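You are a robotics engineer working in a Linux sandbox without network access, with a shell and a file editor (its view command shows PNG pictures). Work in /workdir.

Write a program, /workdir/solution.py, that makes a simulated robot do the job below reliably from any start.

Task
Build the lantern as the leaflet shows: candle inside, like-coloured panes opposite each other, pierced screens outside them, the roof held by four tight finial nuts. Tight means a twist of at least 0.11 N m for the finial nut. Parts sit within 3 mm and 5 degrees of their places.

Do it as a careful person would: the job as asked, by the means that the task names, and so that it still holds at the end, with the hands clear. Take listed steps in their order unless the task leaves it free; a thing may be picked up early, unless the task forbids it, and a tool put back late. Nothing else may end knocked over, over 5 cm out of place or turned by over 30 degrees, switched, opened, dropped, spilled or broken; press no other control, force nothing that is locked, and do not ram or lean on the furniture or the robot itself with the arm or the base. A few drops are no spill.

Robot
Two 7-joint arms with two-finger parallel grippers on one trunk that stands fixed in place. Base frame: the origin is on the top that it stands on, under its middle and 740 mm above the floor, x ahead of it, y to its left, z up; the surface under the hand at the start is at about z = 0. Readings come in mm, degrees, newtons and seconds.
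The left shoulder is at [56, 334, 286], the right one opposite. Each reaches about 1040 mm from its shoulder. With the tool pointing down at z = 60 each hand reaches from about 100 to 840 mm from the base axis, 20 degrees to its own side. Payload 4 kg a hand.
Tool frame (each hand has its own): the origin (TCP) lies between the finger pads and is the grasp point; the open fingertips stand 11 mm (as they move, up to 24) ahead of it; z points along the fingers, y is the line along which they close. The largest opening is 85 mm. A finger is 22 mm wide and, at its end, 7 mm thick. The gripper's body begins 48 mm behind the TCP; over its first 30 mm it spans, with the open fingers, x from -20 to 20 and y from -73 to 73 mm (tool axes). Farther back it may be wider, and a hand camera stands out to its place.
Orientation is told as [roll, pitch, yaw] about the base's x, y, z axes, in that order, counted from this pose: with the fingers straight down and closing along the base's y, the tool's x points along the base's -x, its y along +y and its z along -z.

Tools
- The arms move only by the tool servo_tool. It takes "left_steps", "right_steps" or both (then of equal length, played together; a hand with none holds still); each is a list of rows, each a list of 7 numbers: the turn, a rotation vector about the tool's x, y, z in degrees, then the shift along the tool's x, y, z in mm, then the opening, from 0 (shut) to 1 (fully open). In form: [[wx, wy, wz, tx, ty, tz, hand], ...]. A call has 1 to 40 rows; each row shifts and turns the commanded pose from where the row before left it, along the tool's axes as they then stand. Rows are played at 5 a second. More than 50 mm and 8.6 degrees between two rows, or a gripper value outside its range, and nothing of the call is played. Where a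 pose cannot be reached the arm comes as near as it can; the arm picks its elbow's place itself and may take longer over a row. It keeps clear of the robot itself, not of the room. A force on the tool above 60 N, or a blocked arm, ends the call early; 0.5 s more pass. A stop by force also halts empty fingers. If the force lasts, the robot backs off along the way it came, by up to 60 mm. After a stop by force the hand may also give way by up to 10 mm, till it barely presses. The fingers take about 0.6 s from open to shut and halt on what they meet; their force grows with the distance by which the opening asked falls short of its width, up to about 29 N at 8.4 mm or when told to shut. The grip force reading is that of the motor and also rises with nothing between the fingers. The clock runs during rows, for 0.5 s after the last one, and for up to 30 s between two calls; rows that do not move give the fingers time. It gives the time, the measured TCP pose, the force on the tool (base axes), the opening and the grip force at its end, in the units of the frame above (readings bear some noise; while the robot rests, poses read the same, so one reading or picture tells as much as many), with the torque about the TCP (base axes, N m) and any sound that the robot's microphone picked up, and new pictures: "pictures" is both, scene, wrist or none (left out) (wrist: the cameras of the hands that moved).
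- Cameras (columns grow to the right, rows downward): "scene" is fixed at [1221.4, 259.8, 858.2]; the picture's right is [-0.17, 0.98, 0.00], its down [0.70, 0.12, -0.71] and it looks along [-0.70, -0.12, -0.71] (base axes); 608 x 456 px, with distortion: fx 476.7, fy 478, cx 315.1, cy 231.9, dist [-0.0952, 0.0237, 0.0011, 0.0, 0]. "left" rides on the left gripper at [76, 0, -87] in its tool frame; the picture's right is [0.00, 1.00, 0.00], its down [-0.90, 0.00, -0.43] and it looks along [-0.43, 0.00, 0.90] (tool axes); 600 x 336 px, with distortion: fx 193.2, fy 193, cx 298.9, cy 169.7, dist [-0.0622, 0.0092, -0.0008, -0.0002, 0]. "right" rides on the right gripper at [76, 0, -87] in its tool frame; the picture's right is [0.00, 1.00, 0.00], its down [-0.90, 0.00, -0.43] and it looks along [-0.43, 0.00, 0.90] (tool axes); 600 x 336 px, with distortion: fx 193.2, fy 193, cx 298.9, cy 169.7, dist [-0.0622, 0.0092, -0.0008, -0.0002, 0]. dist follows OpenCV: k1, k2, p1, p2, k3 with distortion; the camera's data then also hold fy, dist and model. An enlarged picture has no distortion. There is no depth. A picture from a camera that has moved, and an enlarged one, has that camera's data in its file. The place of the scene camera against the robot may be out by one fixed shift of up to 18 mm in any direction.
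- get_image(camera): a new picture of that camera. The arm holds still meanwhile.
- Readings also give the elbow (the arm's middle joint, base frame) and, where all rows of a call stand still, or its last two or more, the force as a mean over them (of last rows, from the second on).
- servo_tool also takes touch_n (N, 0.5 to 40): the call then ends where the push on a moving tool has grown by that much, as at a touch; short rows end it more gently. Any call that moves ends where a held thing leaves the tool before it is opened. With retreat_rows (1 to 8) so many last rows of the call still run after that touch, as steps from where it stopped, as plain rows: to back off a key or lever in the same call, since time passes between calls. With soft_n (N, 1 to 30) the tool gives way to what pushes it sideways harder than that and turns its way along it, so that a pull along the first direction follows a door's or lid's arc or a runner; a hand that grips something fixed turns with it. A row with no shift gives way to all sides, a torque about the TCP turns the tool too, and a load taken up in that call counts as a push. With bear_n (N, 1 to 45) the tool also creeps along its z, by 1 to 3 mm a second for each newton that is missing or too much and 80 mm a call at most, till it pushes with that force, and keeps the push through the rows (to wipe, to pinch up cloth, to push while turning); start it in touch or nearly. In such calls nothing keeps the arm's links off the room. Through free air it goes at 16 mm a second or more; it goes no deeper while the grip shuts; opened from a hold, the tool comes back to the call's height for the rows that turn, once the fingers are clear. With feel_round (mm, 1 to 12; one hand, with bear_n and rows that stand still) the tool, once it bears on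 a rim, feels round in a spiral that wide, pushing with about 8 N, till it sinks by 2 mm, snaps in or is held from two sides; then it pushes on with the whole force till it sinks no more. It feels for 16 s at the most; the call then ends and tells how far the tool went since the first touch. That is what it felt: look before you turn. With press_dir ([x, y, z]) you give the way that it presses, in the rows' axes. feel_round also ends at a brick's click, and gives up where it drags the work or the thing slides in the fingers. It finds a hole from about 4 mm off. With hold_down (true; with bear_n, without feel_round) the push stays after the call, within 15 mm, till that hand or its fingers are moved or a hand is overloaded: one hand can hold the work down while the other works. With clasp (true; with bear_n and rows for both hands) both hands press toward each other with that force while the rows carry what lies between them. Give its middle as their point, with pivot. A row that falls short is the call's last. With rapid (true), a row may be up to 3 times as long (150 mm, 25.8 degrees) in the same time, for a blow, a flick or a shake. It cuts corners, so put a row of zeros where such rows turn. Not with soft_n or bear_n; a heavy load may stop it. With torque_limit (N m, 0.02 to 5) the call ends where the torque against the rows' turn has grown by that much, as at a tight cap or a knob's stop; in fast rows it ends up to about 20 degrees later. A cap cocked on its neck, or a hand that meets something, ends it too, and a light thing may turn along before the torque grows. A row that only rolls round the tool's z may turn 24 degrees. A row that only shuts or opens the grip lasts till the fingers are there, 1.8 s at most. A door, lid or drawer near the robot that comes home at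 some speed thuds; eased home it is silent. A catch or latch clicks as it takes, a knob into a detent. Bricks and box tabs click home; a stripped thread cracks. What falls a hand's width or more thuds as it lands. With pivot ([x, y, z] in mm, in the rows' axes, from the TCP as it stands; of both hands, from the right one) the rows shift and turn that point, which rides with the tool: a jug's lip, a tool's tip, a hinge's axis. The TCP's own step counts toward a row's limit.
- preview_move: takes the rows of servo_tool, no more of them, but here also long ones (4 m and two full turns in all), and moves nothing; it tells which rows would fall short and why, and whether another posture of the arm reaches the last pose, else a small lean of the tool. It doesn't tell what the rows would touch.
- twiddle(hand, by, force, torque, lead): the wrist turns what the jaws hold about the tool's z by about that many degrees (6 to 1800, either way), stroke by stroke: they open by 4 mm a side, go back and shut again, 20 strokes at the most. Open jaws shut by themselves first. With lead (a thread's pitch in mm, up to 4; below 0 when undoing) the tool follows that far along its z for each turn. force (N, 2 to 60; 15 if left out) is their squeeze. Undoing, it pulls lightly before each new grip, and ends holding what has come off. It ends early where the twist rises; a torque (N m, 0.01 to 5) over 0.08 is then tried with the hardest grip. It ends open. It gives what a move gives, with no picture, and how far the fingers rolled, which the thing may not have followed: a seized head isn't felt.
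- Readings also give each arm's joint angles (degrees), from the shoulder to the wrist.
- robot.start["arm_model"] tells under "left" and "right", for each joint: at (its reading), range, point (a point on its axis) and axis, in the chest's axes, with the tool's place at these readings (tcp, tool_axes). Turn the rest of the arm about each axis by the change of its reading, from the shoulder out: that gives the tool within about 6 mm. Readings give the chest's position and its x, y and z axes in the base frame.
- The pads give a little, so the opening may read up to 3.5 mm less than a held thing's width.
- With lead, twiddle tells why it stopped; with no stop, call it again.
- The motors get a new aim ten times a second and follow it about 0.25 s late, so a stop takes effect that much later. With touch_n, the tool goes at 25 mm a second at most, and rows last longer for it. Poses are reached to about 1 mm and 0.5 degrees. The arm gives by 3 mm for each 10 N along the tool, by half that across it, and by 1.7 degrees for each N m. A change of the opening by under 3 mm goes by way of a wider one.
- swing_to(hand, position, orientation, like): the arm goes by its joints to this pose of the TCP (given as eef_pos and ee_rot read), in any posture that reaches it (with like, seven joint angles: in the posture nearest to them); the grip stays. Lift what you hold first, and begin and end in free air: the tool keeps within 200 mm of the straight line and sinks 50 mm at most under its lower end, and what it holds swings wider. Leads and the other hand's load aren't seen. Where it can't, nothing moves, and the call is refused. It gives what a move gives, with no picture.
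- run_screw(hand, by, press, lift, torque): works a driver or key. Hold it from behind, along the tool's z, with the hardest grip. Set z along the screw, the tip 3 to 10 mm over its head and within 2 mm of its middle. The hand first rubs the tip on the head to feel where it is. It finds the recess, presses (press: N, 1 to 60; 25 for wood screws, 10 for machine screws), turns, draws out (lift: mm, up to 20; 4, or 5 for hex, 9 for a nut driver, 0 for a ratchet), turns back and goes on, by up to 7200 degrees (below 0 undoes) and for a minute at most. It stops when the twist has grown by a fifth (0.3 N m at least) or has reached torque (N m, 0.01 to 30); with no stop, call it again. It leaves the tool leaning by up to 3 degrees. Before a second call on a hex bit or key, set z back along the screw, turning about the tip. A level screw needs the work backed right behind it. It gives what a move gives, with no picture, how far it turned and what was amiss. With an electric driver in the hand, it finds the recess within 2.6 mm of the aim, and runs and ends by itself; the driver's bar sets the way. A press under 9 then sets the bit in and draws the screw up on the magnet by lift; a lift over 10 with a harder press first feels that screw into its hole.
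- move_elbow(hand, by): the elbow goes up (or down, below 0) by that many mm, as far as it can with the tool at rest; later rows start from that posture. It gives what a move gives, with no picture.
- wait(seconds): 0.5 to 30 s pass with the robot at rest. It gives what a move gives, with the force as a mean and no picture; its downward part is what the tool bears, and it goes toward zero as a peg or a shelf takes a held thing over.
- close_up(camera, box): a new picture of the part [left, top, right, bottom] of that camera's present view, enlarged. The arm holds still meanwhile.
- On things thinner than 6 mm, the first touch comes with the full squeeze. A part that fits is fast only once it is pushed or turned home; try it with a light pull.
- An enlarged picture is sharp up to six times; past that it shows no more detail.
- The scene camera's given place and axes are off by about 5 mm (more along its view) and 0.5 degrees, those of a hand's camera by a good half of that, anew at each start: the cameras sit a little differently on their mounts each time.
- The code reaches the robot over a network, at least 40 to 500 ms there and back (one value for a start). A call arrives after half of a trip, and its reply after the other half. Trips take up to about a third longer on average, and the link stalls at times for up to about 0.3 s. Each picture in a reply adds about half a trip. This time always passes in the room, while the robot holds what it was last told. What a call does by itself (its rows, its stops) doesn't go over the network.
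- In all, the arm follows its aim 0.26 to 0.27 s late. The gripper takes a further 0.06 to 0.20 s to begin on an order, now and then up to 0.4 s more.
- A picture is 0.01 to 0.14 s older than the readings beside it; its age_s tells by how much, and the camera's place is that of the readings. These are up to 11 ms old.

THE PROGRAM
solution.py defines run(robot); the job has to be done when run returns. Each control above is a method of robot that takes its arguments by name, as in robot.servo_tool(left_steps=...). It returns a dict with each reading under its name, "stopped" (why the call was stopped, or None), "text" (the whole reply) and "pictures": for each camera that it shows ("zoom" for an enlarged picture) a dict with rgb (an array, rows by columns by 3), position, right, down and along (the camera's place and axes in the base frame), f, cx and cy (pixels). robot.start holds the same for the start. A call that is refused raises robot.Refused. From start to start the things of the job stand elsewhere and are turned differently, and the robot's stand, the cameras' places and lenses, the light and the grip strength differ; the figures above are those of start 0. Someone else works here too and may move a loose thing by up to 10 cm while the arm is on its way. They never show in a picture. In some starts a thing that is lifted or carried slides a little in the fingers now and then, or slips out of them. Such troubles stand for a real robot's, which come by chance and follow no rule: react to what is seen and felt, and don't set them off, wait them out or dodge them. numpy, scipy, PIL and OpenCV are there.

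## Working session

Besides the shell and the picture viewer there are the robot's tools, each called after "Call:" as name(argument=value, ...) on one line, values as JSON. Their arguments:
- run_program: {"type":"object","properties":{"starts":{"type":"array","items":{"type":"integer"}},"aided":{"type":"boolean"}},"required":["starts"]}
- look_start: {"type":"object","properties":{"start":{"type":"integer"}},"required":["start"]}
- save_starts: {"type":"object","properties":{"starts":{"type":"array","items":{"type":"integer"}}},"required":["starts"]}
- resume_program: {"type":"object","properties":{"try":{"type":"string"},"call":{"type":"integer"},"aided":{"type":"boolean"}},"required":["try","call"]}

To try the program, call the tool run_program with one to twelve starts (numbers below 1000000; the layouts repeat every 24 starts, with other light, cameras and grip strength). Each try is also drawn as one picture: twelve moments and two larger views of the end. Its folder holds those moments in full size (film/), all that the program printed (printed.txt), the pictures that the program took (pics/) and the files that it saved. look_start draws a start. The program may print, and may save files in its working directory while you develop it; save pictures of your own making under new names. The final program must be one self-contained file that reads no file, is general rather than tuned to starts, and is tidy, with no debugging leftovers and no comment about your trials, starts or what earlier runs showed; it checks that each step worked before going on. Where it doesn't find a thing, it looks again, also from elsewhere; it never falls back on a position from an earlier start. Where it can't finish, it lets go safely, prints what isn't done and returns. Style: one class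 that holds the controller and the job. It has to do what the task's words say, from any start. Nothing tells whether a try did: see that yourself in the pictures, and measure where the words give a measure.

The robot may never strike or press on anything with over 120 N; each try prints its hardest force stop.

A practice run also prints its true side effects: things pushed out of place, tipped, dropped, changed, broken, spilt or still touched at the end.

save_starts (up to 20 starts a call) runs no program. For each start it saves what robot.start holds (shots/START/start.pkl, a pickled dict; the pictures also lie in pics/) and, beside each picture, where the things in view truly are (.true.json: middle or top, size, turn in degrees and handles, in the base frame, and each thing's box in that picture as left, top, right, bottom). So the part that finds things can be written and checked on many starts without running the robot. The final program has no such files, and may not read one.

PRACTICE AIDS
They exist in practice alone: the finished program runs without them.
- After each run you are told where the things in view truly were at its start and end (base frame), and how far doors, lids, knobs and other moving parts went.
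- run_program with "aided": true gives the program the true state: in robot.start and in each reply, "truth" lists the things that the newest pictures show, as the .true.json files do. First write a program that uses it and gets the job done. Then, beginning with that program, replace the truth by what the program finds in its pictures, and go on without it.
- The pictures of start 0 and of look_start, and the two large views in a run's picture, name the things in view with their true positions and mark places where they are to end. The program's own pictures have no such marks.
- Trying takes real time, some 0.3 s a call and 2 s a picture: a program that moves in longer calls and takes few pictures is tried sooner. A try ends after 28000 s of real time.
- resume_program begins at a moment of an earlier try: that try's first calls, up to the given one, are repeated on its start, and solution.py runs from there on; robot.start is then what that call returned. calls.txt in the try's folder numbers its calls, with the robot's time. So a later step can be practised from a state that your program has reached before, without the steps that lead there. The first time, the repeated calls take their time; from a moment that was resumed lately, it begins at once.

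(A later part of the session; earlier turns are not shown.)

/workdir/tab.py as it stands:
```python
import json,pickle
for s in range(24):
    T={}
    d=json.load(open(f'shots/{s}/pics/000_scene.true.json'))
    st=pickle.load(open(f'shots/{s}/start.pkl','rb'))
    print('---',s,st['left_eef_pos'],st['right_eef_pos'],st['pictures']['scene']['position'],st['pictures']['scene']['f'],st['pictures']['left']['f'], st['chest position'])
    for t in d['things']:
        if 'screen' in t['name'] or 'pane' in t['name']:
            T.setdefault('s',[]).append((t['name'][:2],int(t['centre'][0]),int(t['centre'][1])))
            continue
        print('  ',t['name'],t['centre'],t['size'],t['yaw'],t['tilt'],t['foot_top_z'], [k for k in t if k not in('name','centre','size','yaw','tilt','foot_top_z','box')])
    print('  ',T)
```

View /workdir/pics/sheet0.png

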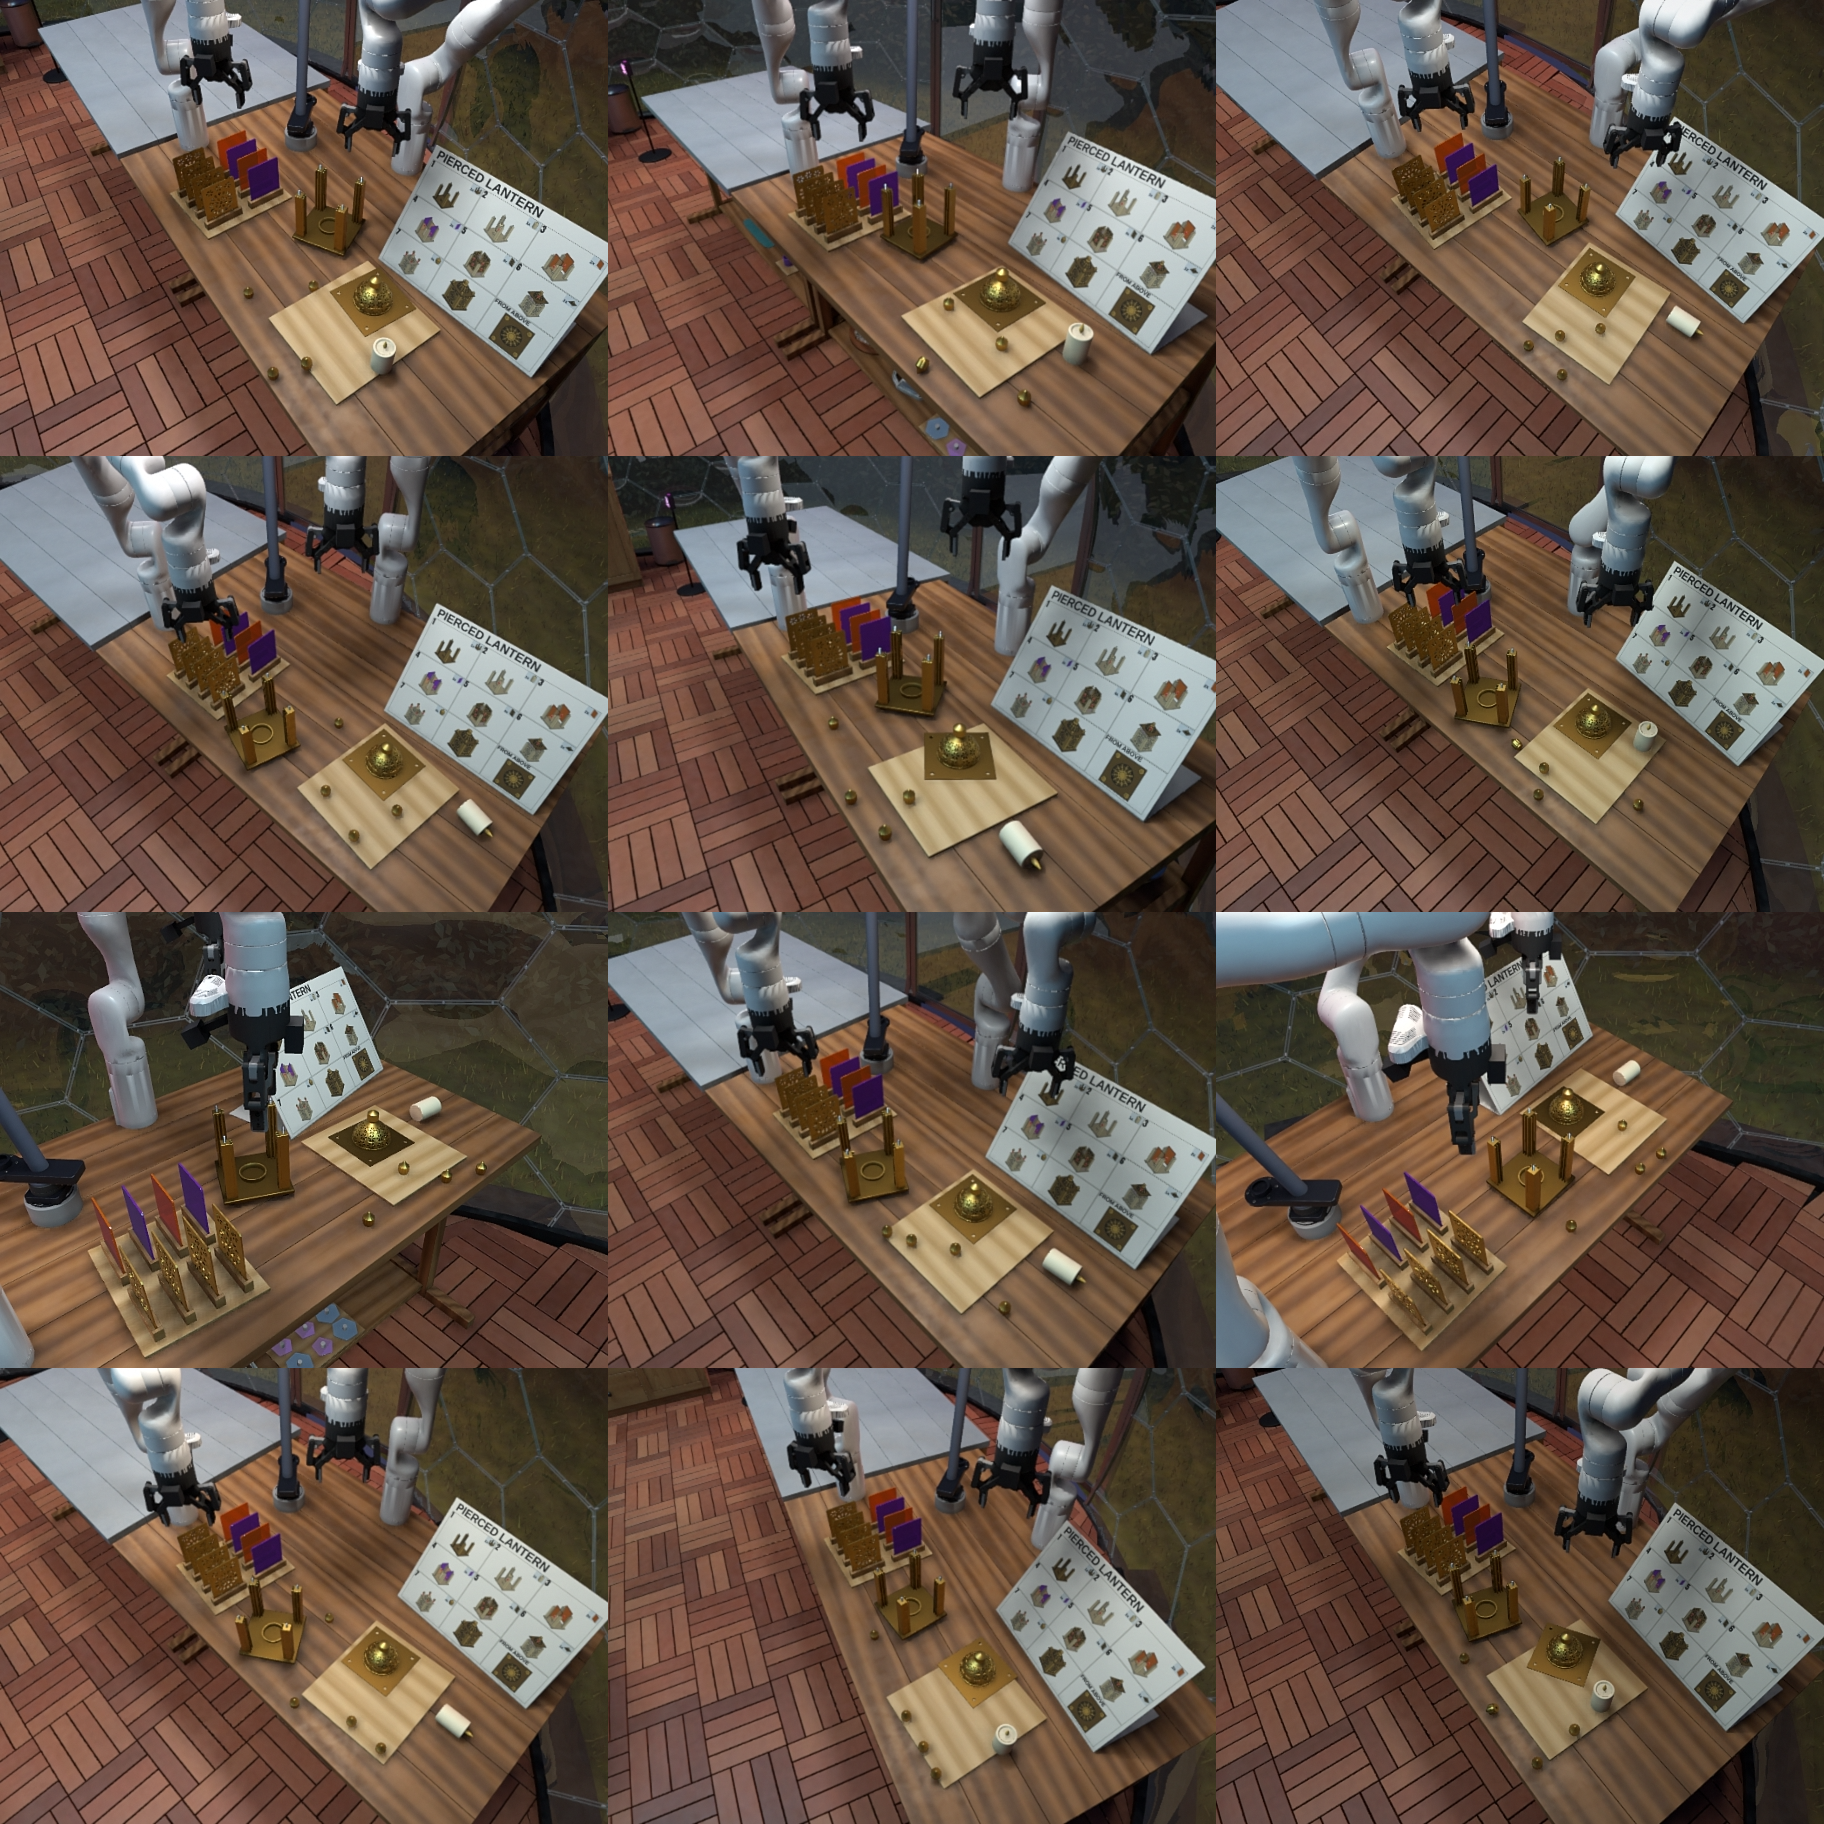

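```bash
cd /workdir; python3 tab.py | tail -n +151
```

```text
--- 15 [334.7, 705.3, 289.1] [372.0, -56.2, 326.0] [1138.2  509.2  782.9] 402.7 193.2 [0.0, -0.1, 285.8]
   lantern frame [395.0, 110.0, 80.0] [140.0, 140.0, 160.0] -65.0 0 [0.0, 160.0] []
   pillar candle [729.0, 418.0, 43.0] [44.0, 44.0, 86.0] -106.0 0 [0.0, 86.0] []
   lantern roof [565.0, 243.0, 48.0] [138.0, 138.0, 80.0] -135.0 0 [8.0, 88.0] []
   finial nut [624.0, 153.0, 23.0] [22.0, 22.0, 30.0] -58.0 0 [8.0, 38.0] []
   finial nut [716.0, 165.0, 23.0] [22.0, 22.0, 30.0] -125.0 0 [8.0, 38.0] []
   finial nut [699.0, 210.0, 23.0] [22.0, 22.0, 30.0] 106.0 0 [8.0, 38.0] []
   finial nut [834.0, 249.0, 15.0] [22.0, 22.0, 30.0] 59.0 0 [0.0, 30.0] []
   lantern leaflet [482.0, 511.0, 133.0] [420.0, 193.0, 265.0] 48.0 0 [0.0, 265.0] []
   {'s': [('pi', 277, -240), ('pi', 314, -203), ('pi', 350, -166), ('pi', 387, -129), ('or', 185, -148), ('pu', 222, -111), ('or', 258, -74), ('pu', 295, -37)]}
--- 16 [482.6, 249.8, 289.0] [350.1, -137.5, 376.3] [1378.6   94.9  665. ] 458.2 193.2 [0.1, -0.2, 285.7]
   lantern frame [365.0, 124.0, 80.0] [140.0, 140.0, 160.0] 169.0 0 [0.0, 160.0] []
   pillar candle [683.0, 328.0, 51.0] [44.0, 44.0, 86.0] 152.0 0 [8.0, 94.0] []
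   lantern roof [573.0, 233.0, 48.0] [138.0, 138.0, 80.0] -135.0 0 [8.0, 88.0] []
   finial nut [553.0, 25.0, 15.0] [22.0, 22.0, 30.0] -71.0 0 [0.0, 30.0] []
   finial nut [597.0, -12.0, 15.0] [22.0, 22.0, 30.0] 180.0 0 [0.0, 30.0] []
   finial nut [688.0, 190.0, 23.0] [22.0, 22.0, 30.0] -159.0 0 [8.0, 38.0] []
   finial nut [750.0, 257.0, 23.0] [22.0, 22.0, 30.0] 138.0 0 [8.0, 38.0] []
   lantern leaflet [504.0, 502.0, 133.0] [420.0, 193.0, 265.0] 46.0 0 [0.0, 265.0] []
   {'s': [('pi', 278, -244), ('pi', 312, -204), ('pi', 346, -165), ('pi', 379, -125), ('or', 180, -159), ('pu', 214, -119), ('or', 247, -80), ('pu', 281, -40)]}
--- 17 [371.4, 271.7, 384.9] [437.8, -140.0, 322.0] [ 506.6 -661.2  807.8] 522.0 193.2 [-0.3, 0.1, 285.8]
   lantern frame [360.0, 137.0, 80.0] [140.0, 140.0, 160.0] 81.0 0 [0.0, 160.0] []
   pillar candle [697.0, 322.0, 51.0] [44.0, 44.0, 86.0] 144.0 0 [8.0, 94.0] []
   lantern roof [568.0, 244.0, 48.0] [138.0, 138.0, 80.0] -136.0 0 [8.0, 88.0] []
   finial nut [716.0, 61.0, 15.0] [22.0, 22.0, 30.0] -66.0 0 [0.0, 30.0] []
   finial nut [756.0, 94.0, 15.0] [22.0, 22.0, 30.0] -3.0 0 [0.0, 30.0] []
   finial nut [744.0, 211.0, 23.0] [22.0, 22.0, 30.0] 67.0 0 [8.0, 38.0] []
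   finial nut [731.0, 273.0, 23.0] [22.0, 22.0, 30.0] -72.0 0 [8.0, 38.0] []
   lantern sheet board [268.0, -138.0, 15.0] [220.0, 260.0, 30.0] 47.0 0 [0.0, 30.0] []
   {'s': [('pi', 262, -240), ('pi', 298, -202), ('pi', 333, -164), ('pi', 368, -126), ('or', 168, -151), ('pu', 203, -113), ('or', 239, -75), ('pu', 274, -37)]}
--- 18 [336.1, 169.4, 389.1] [439.4, -135.1, 296.2] [1644.9  129.3  878.7] 568.9 193.2 [0.1, 0.1, 285.8]
   lantern frame [450.0, 45.0, 80.0] [140.0, 140.0, 160.0] -102.0 0 [0.0, 160.0] []
   pillar candle [677.0, 351.0, 51.0] [44.0, 44.0, 86.0] -88.0 0 [8.0, 94.0] []
   lantern roof [572.0, 243.0, 48.0] [138.0, 138.0, 80.0] -132.0 0 [8.0, 88.0] []
   finial nut [572.0, -21.0, 15.0] [22.0, 22.0, 30.0] 159.0 0 [0.0, 30.0] []
   finial nut [740.0, 76.0, 15.0] [22.0, 22.0, 30.0] -71.0 0 [0.0, 30.0] []
   finial nut [723.0, 200.0, 23.0] [22.0, 22.0, 30.0] -132.0 0 [8.0, 38.0] []
   finial nut [695.0, 274.0, 23.0] [22.0, 22.0, 30.0] 12.0 0 [8.0, 38.0] []
   lantern sheet board [275.0, -132.0, 15.0] [220.0, 260.0, 30.0] 46.0 0 [0.0, 30.0] []
   {'s': [('pi', 267, -234), ('pi', 303, -196), ('pi', 339, -159), ('pi', 375, -122), ('or', 174, -142), ('pu', 210, -105), ('or', 247, -68), ('pu', 283, -30)]}
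--- 19 [478.4, 258.5, 328.1] [434.3, -150.8, 328.4] [1097.7  137.   919.6] 457.9 193.2 [-0.1, 0.1, 285.7]
   lantern frame [466.0, 14.0, 80.0] [140.0, 140.0, 160.0] 98.0 0 [0.0, 160.0] []
   pillar candle [723.0, 283.0, 51.0] [44.0, 44.0, 86.0] 168.0 0 [8.0, 94.0] []
   lantern roof [547.0, 239.0, 48.0] [138.0, 138.0, 80.0] -8.0 0 [8.0, 88.0] []
   finial nut [597.0, 97.0, 23.0] [22.0, 22.0, 30.0] 106.0 0 [8.0, 38.0] []
   finial nut [652.0, 143.0, 23.0] [22.0, 22.0, 30.0] -39.0 0 [8.0, 38.0] []
   finial nut [786.0, 164.0, 11.0] [22.0, 22.0, 30.0] -165.0 88 [-3.0, 25.0] []
   finial nut [731.0, 390.0, 15.0] [22.0, 22.0, 30.0] -161.0 0 [0.0, 30.0] []
   lantern roof board [621.0, 239.0, 4.0] [240.0, 280.0, 8.0] 45.0 0 [0.0, 8.0] []
   {'s': [('pi', 231, -216), ('pi', 265, -177), ('pi', 299, -137), ('pi', 333, -98), ('or', 133, -130), ('pu', 167, -91), ('or', 201, -52), ('pu', 235, -12)]}
--- 20 [389.2, 245.3, 372.9] [434.9, -149.9, 304.2] [1165.3  157.2  813.7] 422.9 193.2 [0.3, -0.1, 285.6]
   lantern frame [466.0, 46.0, 80.0] [140.0, 140.0, 160.0] -72.0 0 [0.0, 160.0] []
   pillar candle [785.0, 368.0, 43.0] [44.0, 44.0, 86.0] -132.0 0 [0.0, 86.0] []
   lantern roof [554.0, 248.0, 48.0] [138.0, 138.0, 80.0] -63.0 0 [8.0, 88.0] []
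   finial nut [666.0, 62.0, 23.0] [22.0, 22.0, 30.0] 130.0 0 [8.0, 38.0] []
   finial nut [745.0, 140.0, 23.0] [22.0, 22.0, 30.0] 26.0 0 [8.0, 38.0] []
   finial nut [714.0, 214.0, 23.0] [22.0, 22.0, 30.0] -31.0 0 [8.0, 38.0] []
   finial nut [858.0, 261.0, 15.0] [22.0, 22.0, 30.0] -116.0 0 [0.0, 30.0] []
   lantern sheet board [265.0, -134.0, 15.0] [220.0, 260.0, 30.0] 46.0 0 [0.0, 30.0] []
   {'s': [('pi', 257, -236), ('pi', 293, -198), ('pi', 329, -161), ('pi', 365, -123), ('or', 164, -145), ('pu', 200, -107), ('or', 236, -70), ('pu', 272, -32)]}
--- 21 [388.3, 246.7, 378.8] [349.6, -139.1, 376.6] [  685.9 -1074.6   835.5] 568.9 193.2 [0.1, -0.2, 285.5]
   lantern frame [491.0, 35.0, 80.0] [140.0, 140.0, 160.0] -70.0 0 [0.0, 160.0] []
   pillar candle [617.0, 361.0, 51.0] [44.0, 44.0, 86.0] -172.0 0 [8.0, 94.0] []
   lantern roof [573.0, 233.0, 48.0] [138.0, 138.0, 80.0] -135.0 0 [8.0, 88.0] []
   finial nut [697.0, 49.0, 15.0] [22.0, 22.0, 30.0] -172.0 0 [0.0, 30.0] []
   finial nut [759.0, 107.0, 15.0] [22.0, 22.0, 30.0] 43.0 0 [0.0, 30.0] []
   finial nut [701.0, 243.0, 23.0] [22.0, 22.0, 30.0] 119.0 0 [8.0, 38.0] []
   finial nut [772.0, 321.0, 15.0] [22.0, 22.0, 30.0] 89.0 0 [0.0, 30.0] []
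   lantern sheet board [285.0, -145.0, 15.0] [220.0, 260.0, 30.0] 41.0 0 [0.0, 30.0] []
   {'s': [('pi', 268, -246), ('pi', 307, -212), ('pi', 347, -178), ('pi', 386, -144), ('or', 184, -147), ('pu', 223, -113), ('or', 263, -79), ('pu', 302, -45)]}
--- 22 [417.9, 192.1, 324.3] [367.0, -81.7, 349.6] [ 508.2 -539.   871. ] 466.6 193.2 [-0.0, 0.1, 285.8]
   lantern frame [425.0, 25.0, 80.0] [140.0, 140.0, 160.0] 65.0 0 [0.0, 160.0] []
   pillar candle [784.0, 406.0, 22.0] [44.0, 44.0, 86.0] -52.0 90 [-3.0, 47.0] []
   lantern roof [578.0, 241.0, 48.0] [138.0, 138.0, 80.0] 44.0 0 [8.0, 88.0] []
   finial nut [621.0, 32.0, 15.0] [22.0, 22.0, 30.0] -116.0 0 [0.0, 30.0] []
   finial nut [719.0, 229.0, 23.0] [22.0, 22.0, 30.0] -87.0 0 [8.0, 38.0] []
   finial nut [770.0, 120.0, 15.0] [22.0, 22.0, 30.0] -121.0 0 [0.0, 30.0] []
   finial nut [777.0, 287.0, 23.0] [22.0, 22.0, 30.0] 93.0 0 [8.0, 38.0] []
   lantern sheet board [279.0, -138.0, 15.0] [220.0, 260.0, 30.0] 45.0 0 [0.0, 30.0] []
   {'s': [('pi', 269, -240), ('pi', 306, -203), ('pi', 343, -166), ('pi', 380, -129), ('or', 178, -147), ('pu', 215, -110), ('or', 252, -73), ('pu', 289, -37)]}
--- 23 [418.5, 190.5, 353.4] [357.5, -117.0, 362.7] [1059.3  377.7  915.7] 440.1 193.2 [0.1, -0.2, 285.7]
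   lantern frame [484.0, -5.0, 80.0] [140.0, 140.0, 160.0] 90.0 0 [0.0, 160.0] []
   pillar candle [714.0, 387.0, 43.0] [44.0, 44.0, 86.0] -113.0 0 [0.0, 86.0] []
   lantern roof [557.0, 237.0, 48.0] [138.0, 138.0, 80.0] -139.0 0 [8.0, 88.0] []
   finial nut [600.0, 144.0, 23.0] [22.0, 22.0, 30.0] -54.0 0 [8.0, 38.0] []
   finial nut [707.0, 37.0, 15.0] [22.0, 22.0, 30.0] -108.0 0 [0.0, 30.0] []
   finial nut [710.0, 132.0, 23.0] [22.0, 22.0, 30.0] -13.0 0 [8.0, 38.0] []
   finial nut [815.0, 242.0, 15.0] [22.0, 22.0, 30.0] 157.0 0 [0.0, 30.0] []
   lantern sheet board [281.0, -138.0, 15.0] [220.0, 260.0, 30.0] 50.0 0 [0.0, 30.0] []
   {'s': [('pi', 280, -240), ('pi', 313, -201), ('pi', 347, -161), ('pi', 381, -122), ('or', 181, -155), ('pu', 215, -115), ('or', 249, -76), ('pu', 283, -36)]}
```

View /workdir/pics/sheet1.png

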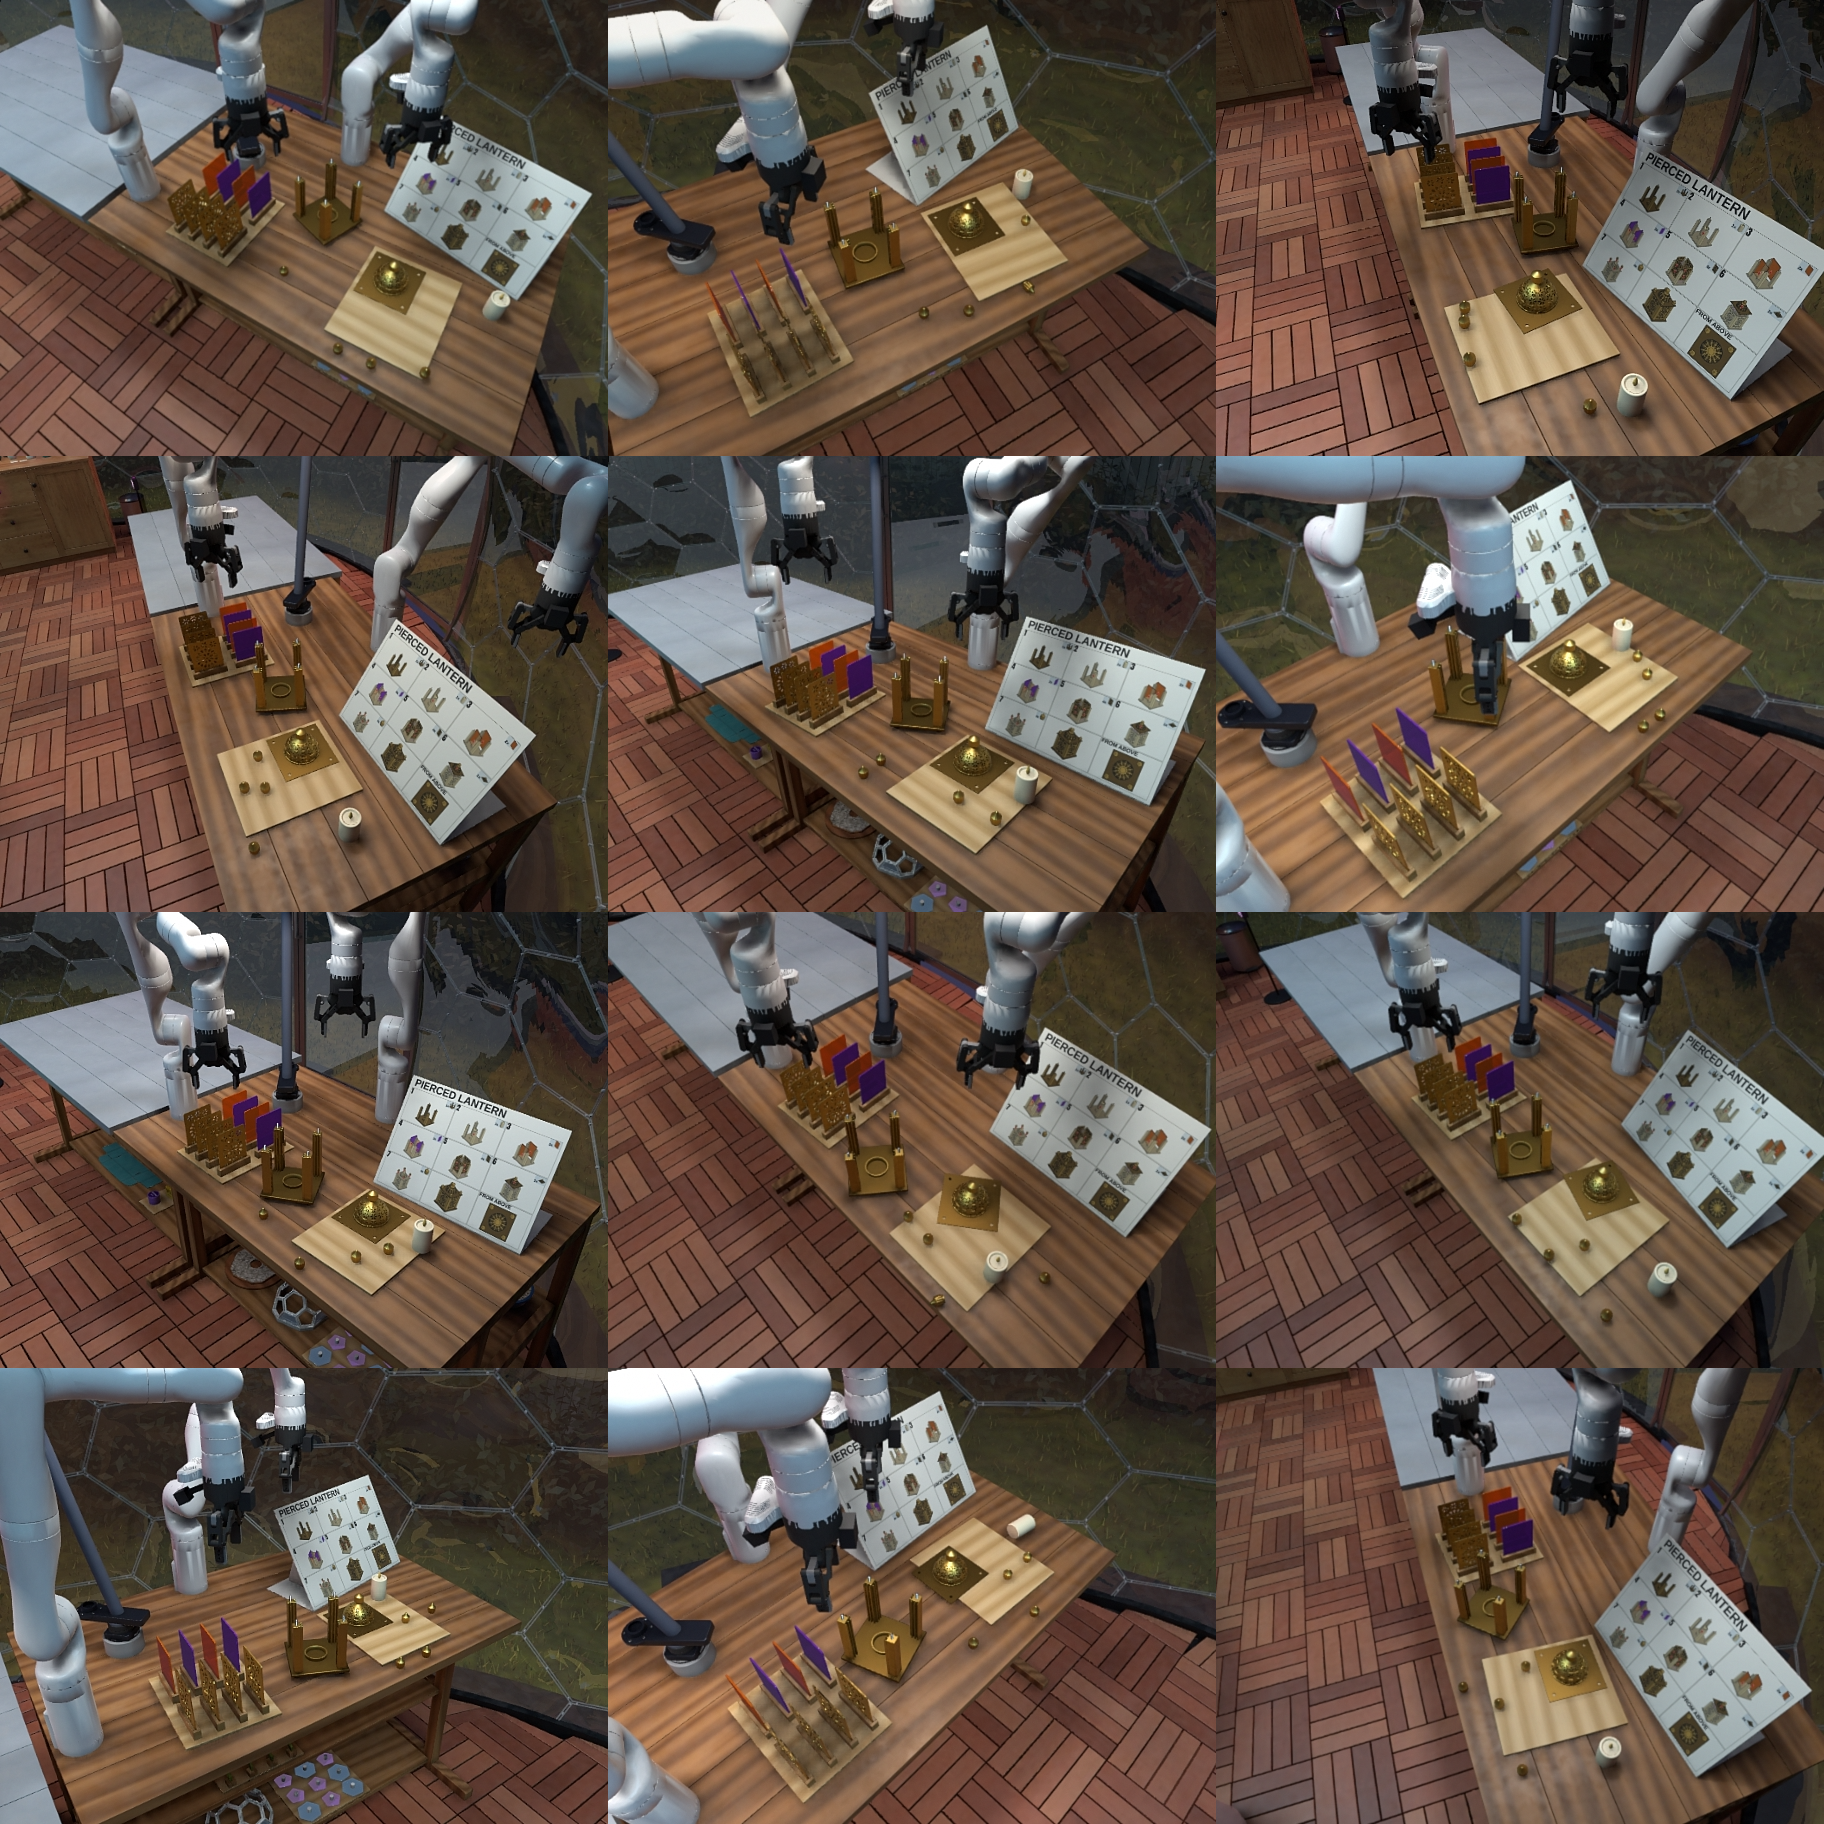

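```bash
cd /workdir; cat > solution.py <<'E'
import numpy as np, os, sys, time
def run(robot):
    print(os.getcwd(), sys.path, dir(robot))
    for box in ([378,140,608,380],[400,165,500,260],[470,185,570,280],[515,230,608,320],[385,205,485,300],[435,240,535,335],[470,280,570,375],[380,235,460,310],[285,160,375,262],[325,260,420,340],[365,330,405,380],[260,350,320,390],[165,125,295,245]):
        t=time.time()
        r=robot.close_up(camera='scene',box=box)
        p=r['pictures']['zoom']
        print(r['text'],{a:(b if a!='rgb' else b.shape) for a,b in p.items()},time.time()-t)
    print(r.keys())
E
```

```text
(no output)
```

Call:
run_program(starts=[0], aided=true)

```text
start 0: the program ran to its end; ended at 3 s after 13 calls; force stops 0; side effects: none; picture: runs/004_start0/film.png
truly, at the start (base frame, mm): lantern frame middle [372.0, 148.0, 80.0], turned -17.0 degrees; pierced screen middle [281.0, -242.0, 70.0], turned -42.0 degrees; pierced screen middle [316.0, -203.0, 70.0], turned -42.0 degrees; pierced screen middle [351.0, -164.0, 70.0], turned -42.0 degrees; pierced screen middle [386.0, -126.0, 70.0], turned -42.0 degrees; orange pane middle [185.0, -154.0, 70.0], turned -42.0 degrees; purple pane middle [220.0, -115.0, 70.0], turned -42.0 degrees; orange pane middle [255.0, -77.0, 70.0], turned -42.0 degrees; purple pane middle [290.0, -38.0, 70.0], turned -42.0 degrees; pillar candle middle [726.0, 308.0, 51.0], turned -8.0 degrees; lantern roof middle [572.0, 276.0, 48.0], turned -139.0 degrees; finial nut middle [558.0, 141.0, 15.0], turned 70.0 degrees; finial nut middle [603.0, 2.0, 15.0], turned -34.0 degrees; finial nut middle [755.0, 163.0, 23.0], turned 25.0 degrees; finial nut middle [785.0, 102.0, 15.0],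 turned 142.0 degrees; lantern sheet board middle [286.0, -139.0, 15.0], turned 48.0 degrees
truly, at the end (base frame, mm): lantern frame middle [372.0, 148.0, 80.0], turned -17.0 degrees; pierced screen middle [281.0, -242.0, 70.0], turned -42.0 degrees; pierced screen middle [316.0, -203.0, 70.0], turned -42.0 degrees; pierced screen middle [351.0, -164.0, 70.0], turned -42.0 degrees; pierced screen middle [386.0, -126.0, 70.0], turned -42.0 degrees; orange pane middle [185.0, -154.0, 70.0], turned -42.0 degrees; purple pane middle [220.0, -115.0, 70.0], turned -42.0 degrees; orange pane middle [255.0, -77.0, 70.0], turned -42.0 degrees; purple pane middle [290.0, -38.0, 70.0], turned -42.0 degrees; pillar candle middle [726.0, 308.0, 51.0], turned -8.0 degrees; lantern roof middle [572.0, 276.0, 48.0], turned -139.0 degrees; finial nut middle [558.0, 141.0, 15.0], turned 70.0 degrees; finial nut middle [603.0, 2.0, 15.0], turned -34.0 degrees; finial nut middle [755.0, 163.0, 23.0], turned 25.0 degrees; finial nut middle [785.0, 102.0, 15.0], turned 142.0 degrees; lantern sheet board middle [286.0, -139.0, 15.0], turned 48.0 degrees
along': array([-0.6952, -0.1221, -0.7083]), 'f': 2231.0, 'cx': -505.5, 'cy': -37.8, 'age_s': 0.111, 'rgb': (454, 608, 3)} 0.5757513046264648
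4.59 times; it has an f, cx and cy of its own {'position': array([1221.4,  259.8,  858.2]), 'right': array([-0.173 ,  0.9849,  0.    ]), 'down': array([ 0.6977,  0.1225, -0.7059]), 'along': array([-0.6952, -0.1221, -0.7083]), 'f': 2187.1, 'cx': -660.5, 'cy': -222.3, 'age_s': 0.084, 'rgb': (454, 608, 3)} 0.5372774600982666
6.01 times; it has an f, cx and cy of its own {'position': array([1221.4,  259.8,  858.2]), 'right': array([-0.173 ,  0.9849,  0.    ]), 'down': array([ 0.6977,  0.1225, -0.7059]), 'along': array([-0.6952, -0.1221, -0.7083]), 'f': 2865.8, 'cx': -331.9, 'cy': -18.7, 'age_s': 0.1, 'rgb': (454, 608, 3)} 0.6863720417022705
4.45 times; it has an f, cx and cy of its own {'position': array([1221.4,  259.8,  858.2]), 'right': array([-0.173 ,  0.9849,  0.    ]), 'down': array([ 0.6977,  0.1225, -0.7059]), 'along': array([-0.6952, -0.1221, -0.7083]), 'f': 2120.8, 'cx': 237.3, 'cy': 320.5, 'age_s': 0.094, 'rgb': (454, 608, 3)} 0.8669137954711914
5.64 times; it has an f, cx and cy of its own {'position': array([1221.4,  259.8,  858.2]), 'right': array([-0.173 ,  0.9849,  0.    ]), 'down': array([ 0.6977,  0.1225, -0.7059]), 'along': array([-0.6952, -0.1221, -0.7083]), 'f': 2686.5, 'cx': -22.3, 'cy': -158.2, 'age_s': 0.097, 'rgb': (454, 608, 3)} 0.7604415416717529
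8.88 times; it has an f, cx and cy of its own {'position': array([1221.4,  259.8,  858.2]), 'right': array([-0.173 ,  0.9849,  0.    ]), 'down': array([ 0.6977,  0.1225, -0.7059]), 'along': array([-0.6952, -0.1221, -0.7083]), 'f': 4234.2, 'cx': -322.7, 'cy': -872.7, 'age_s': 0.1, 'rgb': (454, 608, 3)} 0.6646151542663574
10.03 times; it has an f, cx and cy of its own {'position': array([1221.4,  259.8,  858.2]), 'right': array([-0.173 ,  0.9849,  0.    ]), 'down': array([ 0.6977,  0.1225, -0.7059]), 'along': array([-0.6952, -0.1221, -0.7083]), 'f': 4780.6, 'cx': 558.2, 'cy': -1165.1, 'age_s': 0.093, 'rgb': (454, 608, 3)} 0.6406741142272949
3.74 times; it has an f, cx and cy of its own {'position': array([1221.4,  259.8,  858.2]), 'right': array([-0.173 ,  0.9849,  0.    ]), 'down': array([ 0.6977,  0.1225, -0.7059]), 'along': array([-0.6952, -0.1221, -0.7083]), 'f': 1785.1, 'cx': 626.7, 'cy': 405.3, 'age_s': 0.11, 'rgb': (454, 608, 3)} 1.0135982036590576
dict_keys(['stopped', 'text', '3.74 times; it has an f, cx and cy of its own', 'truth', 'pictures'])
```

```bash
cd /workdir; ls -R runs/004_start0; head -c 1500 runs/004_start0/printed.txt; cat runs/004_start0/calls.txt; cat > mont.py <<'E'
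import sys,cv2,numpy as np
def mont(files,out,cols=3,scale=1.0):
    ims=[cv2.imread(f) if isinstance(f,str) else f for f in files]
    ims=[cv2.resize(i,None,fx=scale,fy=scale,interpolation=cv2.INTER_CUBIC if scale>1 else cv2.INTER_AREA) for i in ims]
    h=max(i.shape[0] for i in ims);w=max(i.shape[1] for i in ims)
    rows=(len(ims)+cols-1)//cols
    M=np.zeros((rows*h,cols*w,3),np.uint8)
    for k,i in enumerate(ims):
        M[k//cols*h:k//cols*h+i.shape[0],k%cols*w:k%cols*w+i.shape[1]]=i
        if isinstance(files[k],str): cv2.putText(M,files[k].split('/')[-1][:-4],(k%cols*w+3,k//cols*h+14),0,0.45,(0,255,255),1)
    cv2.imwrite(out,M)
if __name__=='__main__':
    mont(sys.argv[4:],sys.argv[1],int(sys.argv[2]),float(sys.argv[3]))
E
python3 mont.py pics/m.png 3 1 runs/004_start0/pics/*zoom*.png
```

```text
runs/004_start0:
calls.txt
film
film.png
pics
printed.txt
solution.py

runs/004_start0/film:
00_0s.png
01_0s.png
02_0s.png
03_0s.png
04_0s.png
05_0s.png
06_3s.png
07_3s.png
08_3s.png
09_3s.png
10_3s.png
11_3s.png

runs/004_start0/pics:
000_left.json
000_left.png
000_right.json
000_right.png
000_scene.json
000_scene.png
001_zoom.json
001_zoom.png
002_zoom.json
002_zoom.png
003_zoom.json
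003_zoom.png
004_zoom.json
004_zoom.png
005_zoom.json
005_zoom.png
006_zoom.json
006_zoom.png
007_zoom.json
007_zoom.png
008_zoom.json
008_zoom.png
009_zoom.json
009_zoom.png
010_zoom.json
010_zoom.png
011_zoom.json
011_zoom.png
012_zoom.json
012_zoom.png
013_zoom.json
013_zoom.png
1.82 times; it has an f, cx and cy of its own {'position': array([1221.4,  259.8,  858.2]), 'right': array([-0.173 ,  0.9849,  0.    ]), 'down': array([ 0.6977,  0.1225, -0.7059]), 'along': array([-0.6952, -0.1221, -0.7083]), 'f': 868.2, 'cx': -4.7, 'cy': 174.0, 'age_s': 0.108, 'rgb': (454, 608, 3)} 0.943091630935669
4.72 times; it has an f, cx and cy of its own {'position': array([1221.4,  259.8,  858.2]), 'right': array([-0.173 ,  0.9849,  0.    ]), 'down': array([ 0.6977,  0.1225, -0.7059]), 'along': array([-0.6952, -0.1221, -0.7083]), 'f': 2251.5, 'cx': -341.1, 'cy': 320.5, 'age_s': 0.101, 'rgb': (454, 608, 3)} 0.6431 0.1 s close_up
2 0.4 s close_up
3 0.6 s close_up
4 0.9 s close_up
5 1.1 s close_up
6 1.4 s close_up
7 1.6 s close_up
8 1.9 s close_up
9 2.1 s close_up
10 2.4 s close_up
11 2.7 s close_up
12 2.9 s close_up
13 3.2 s close_up
```

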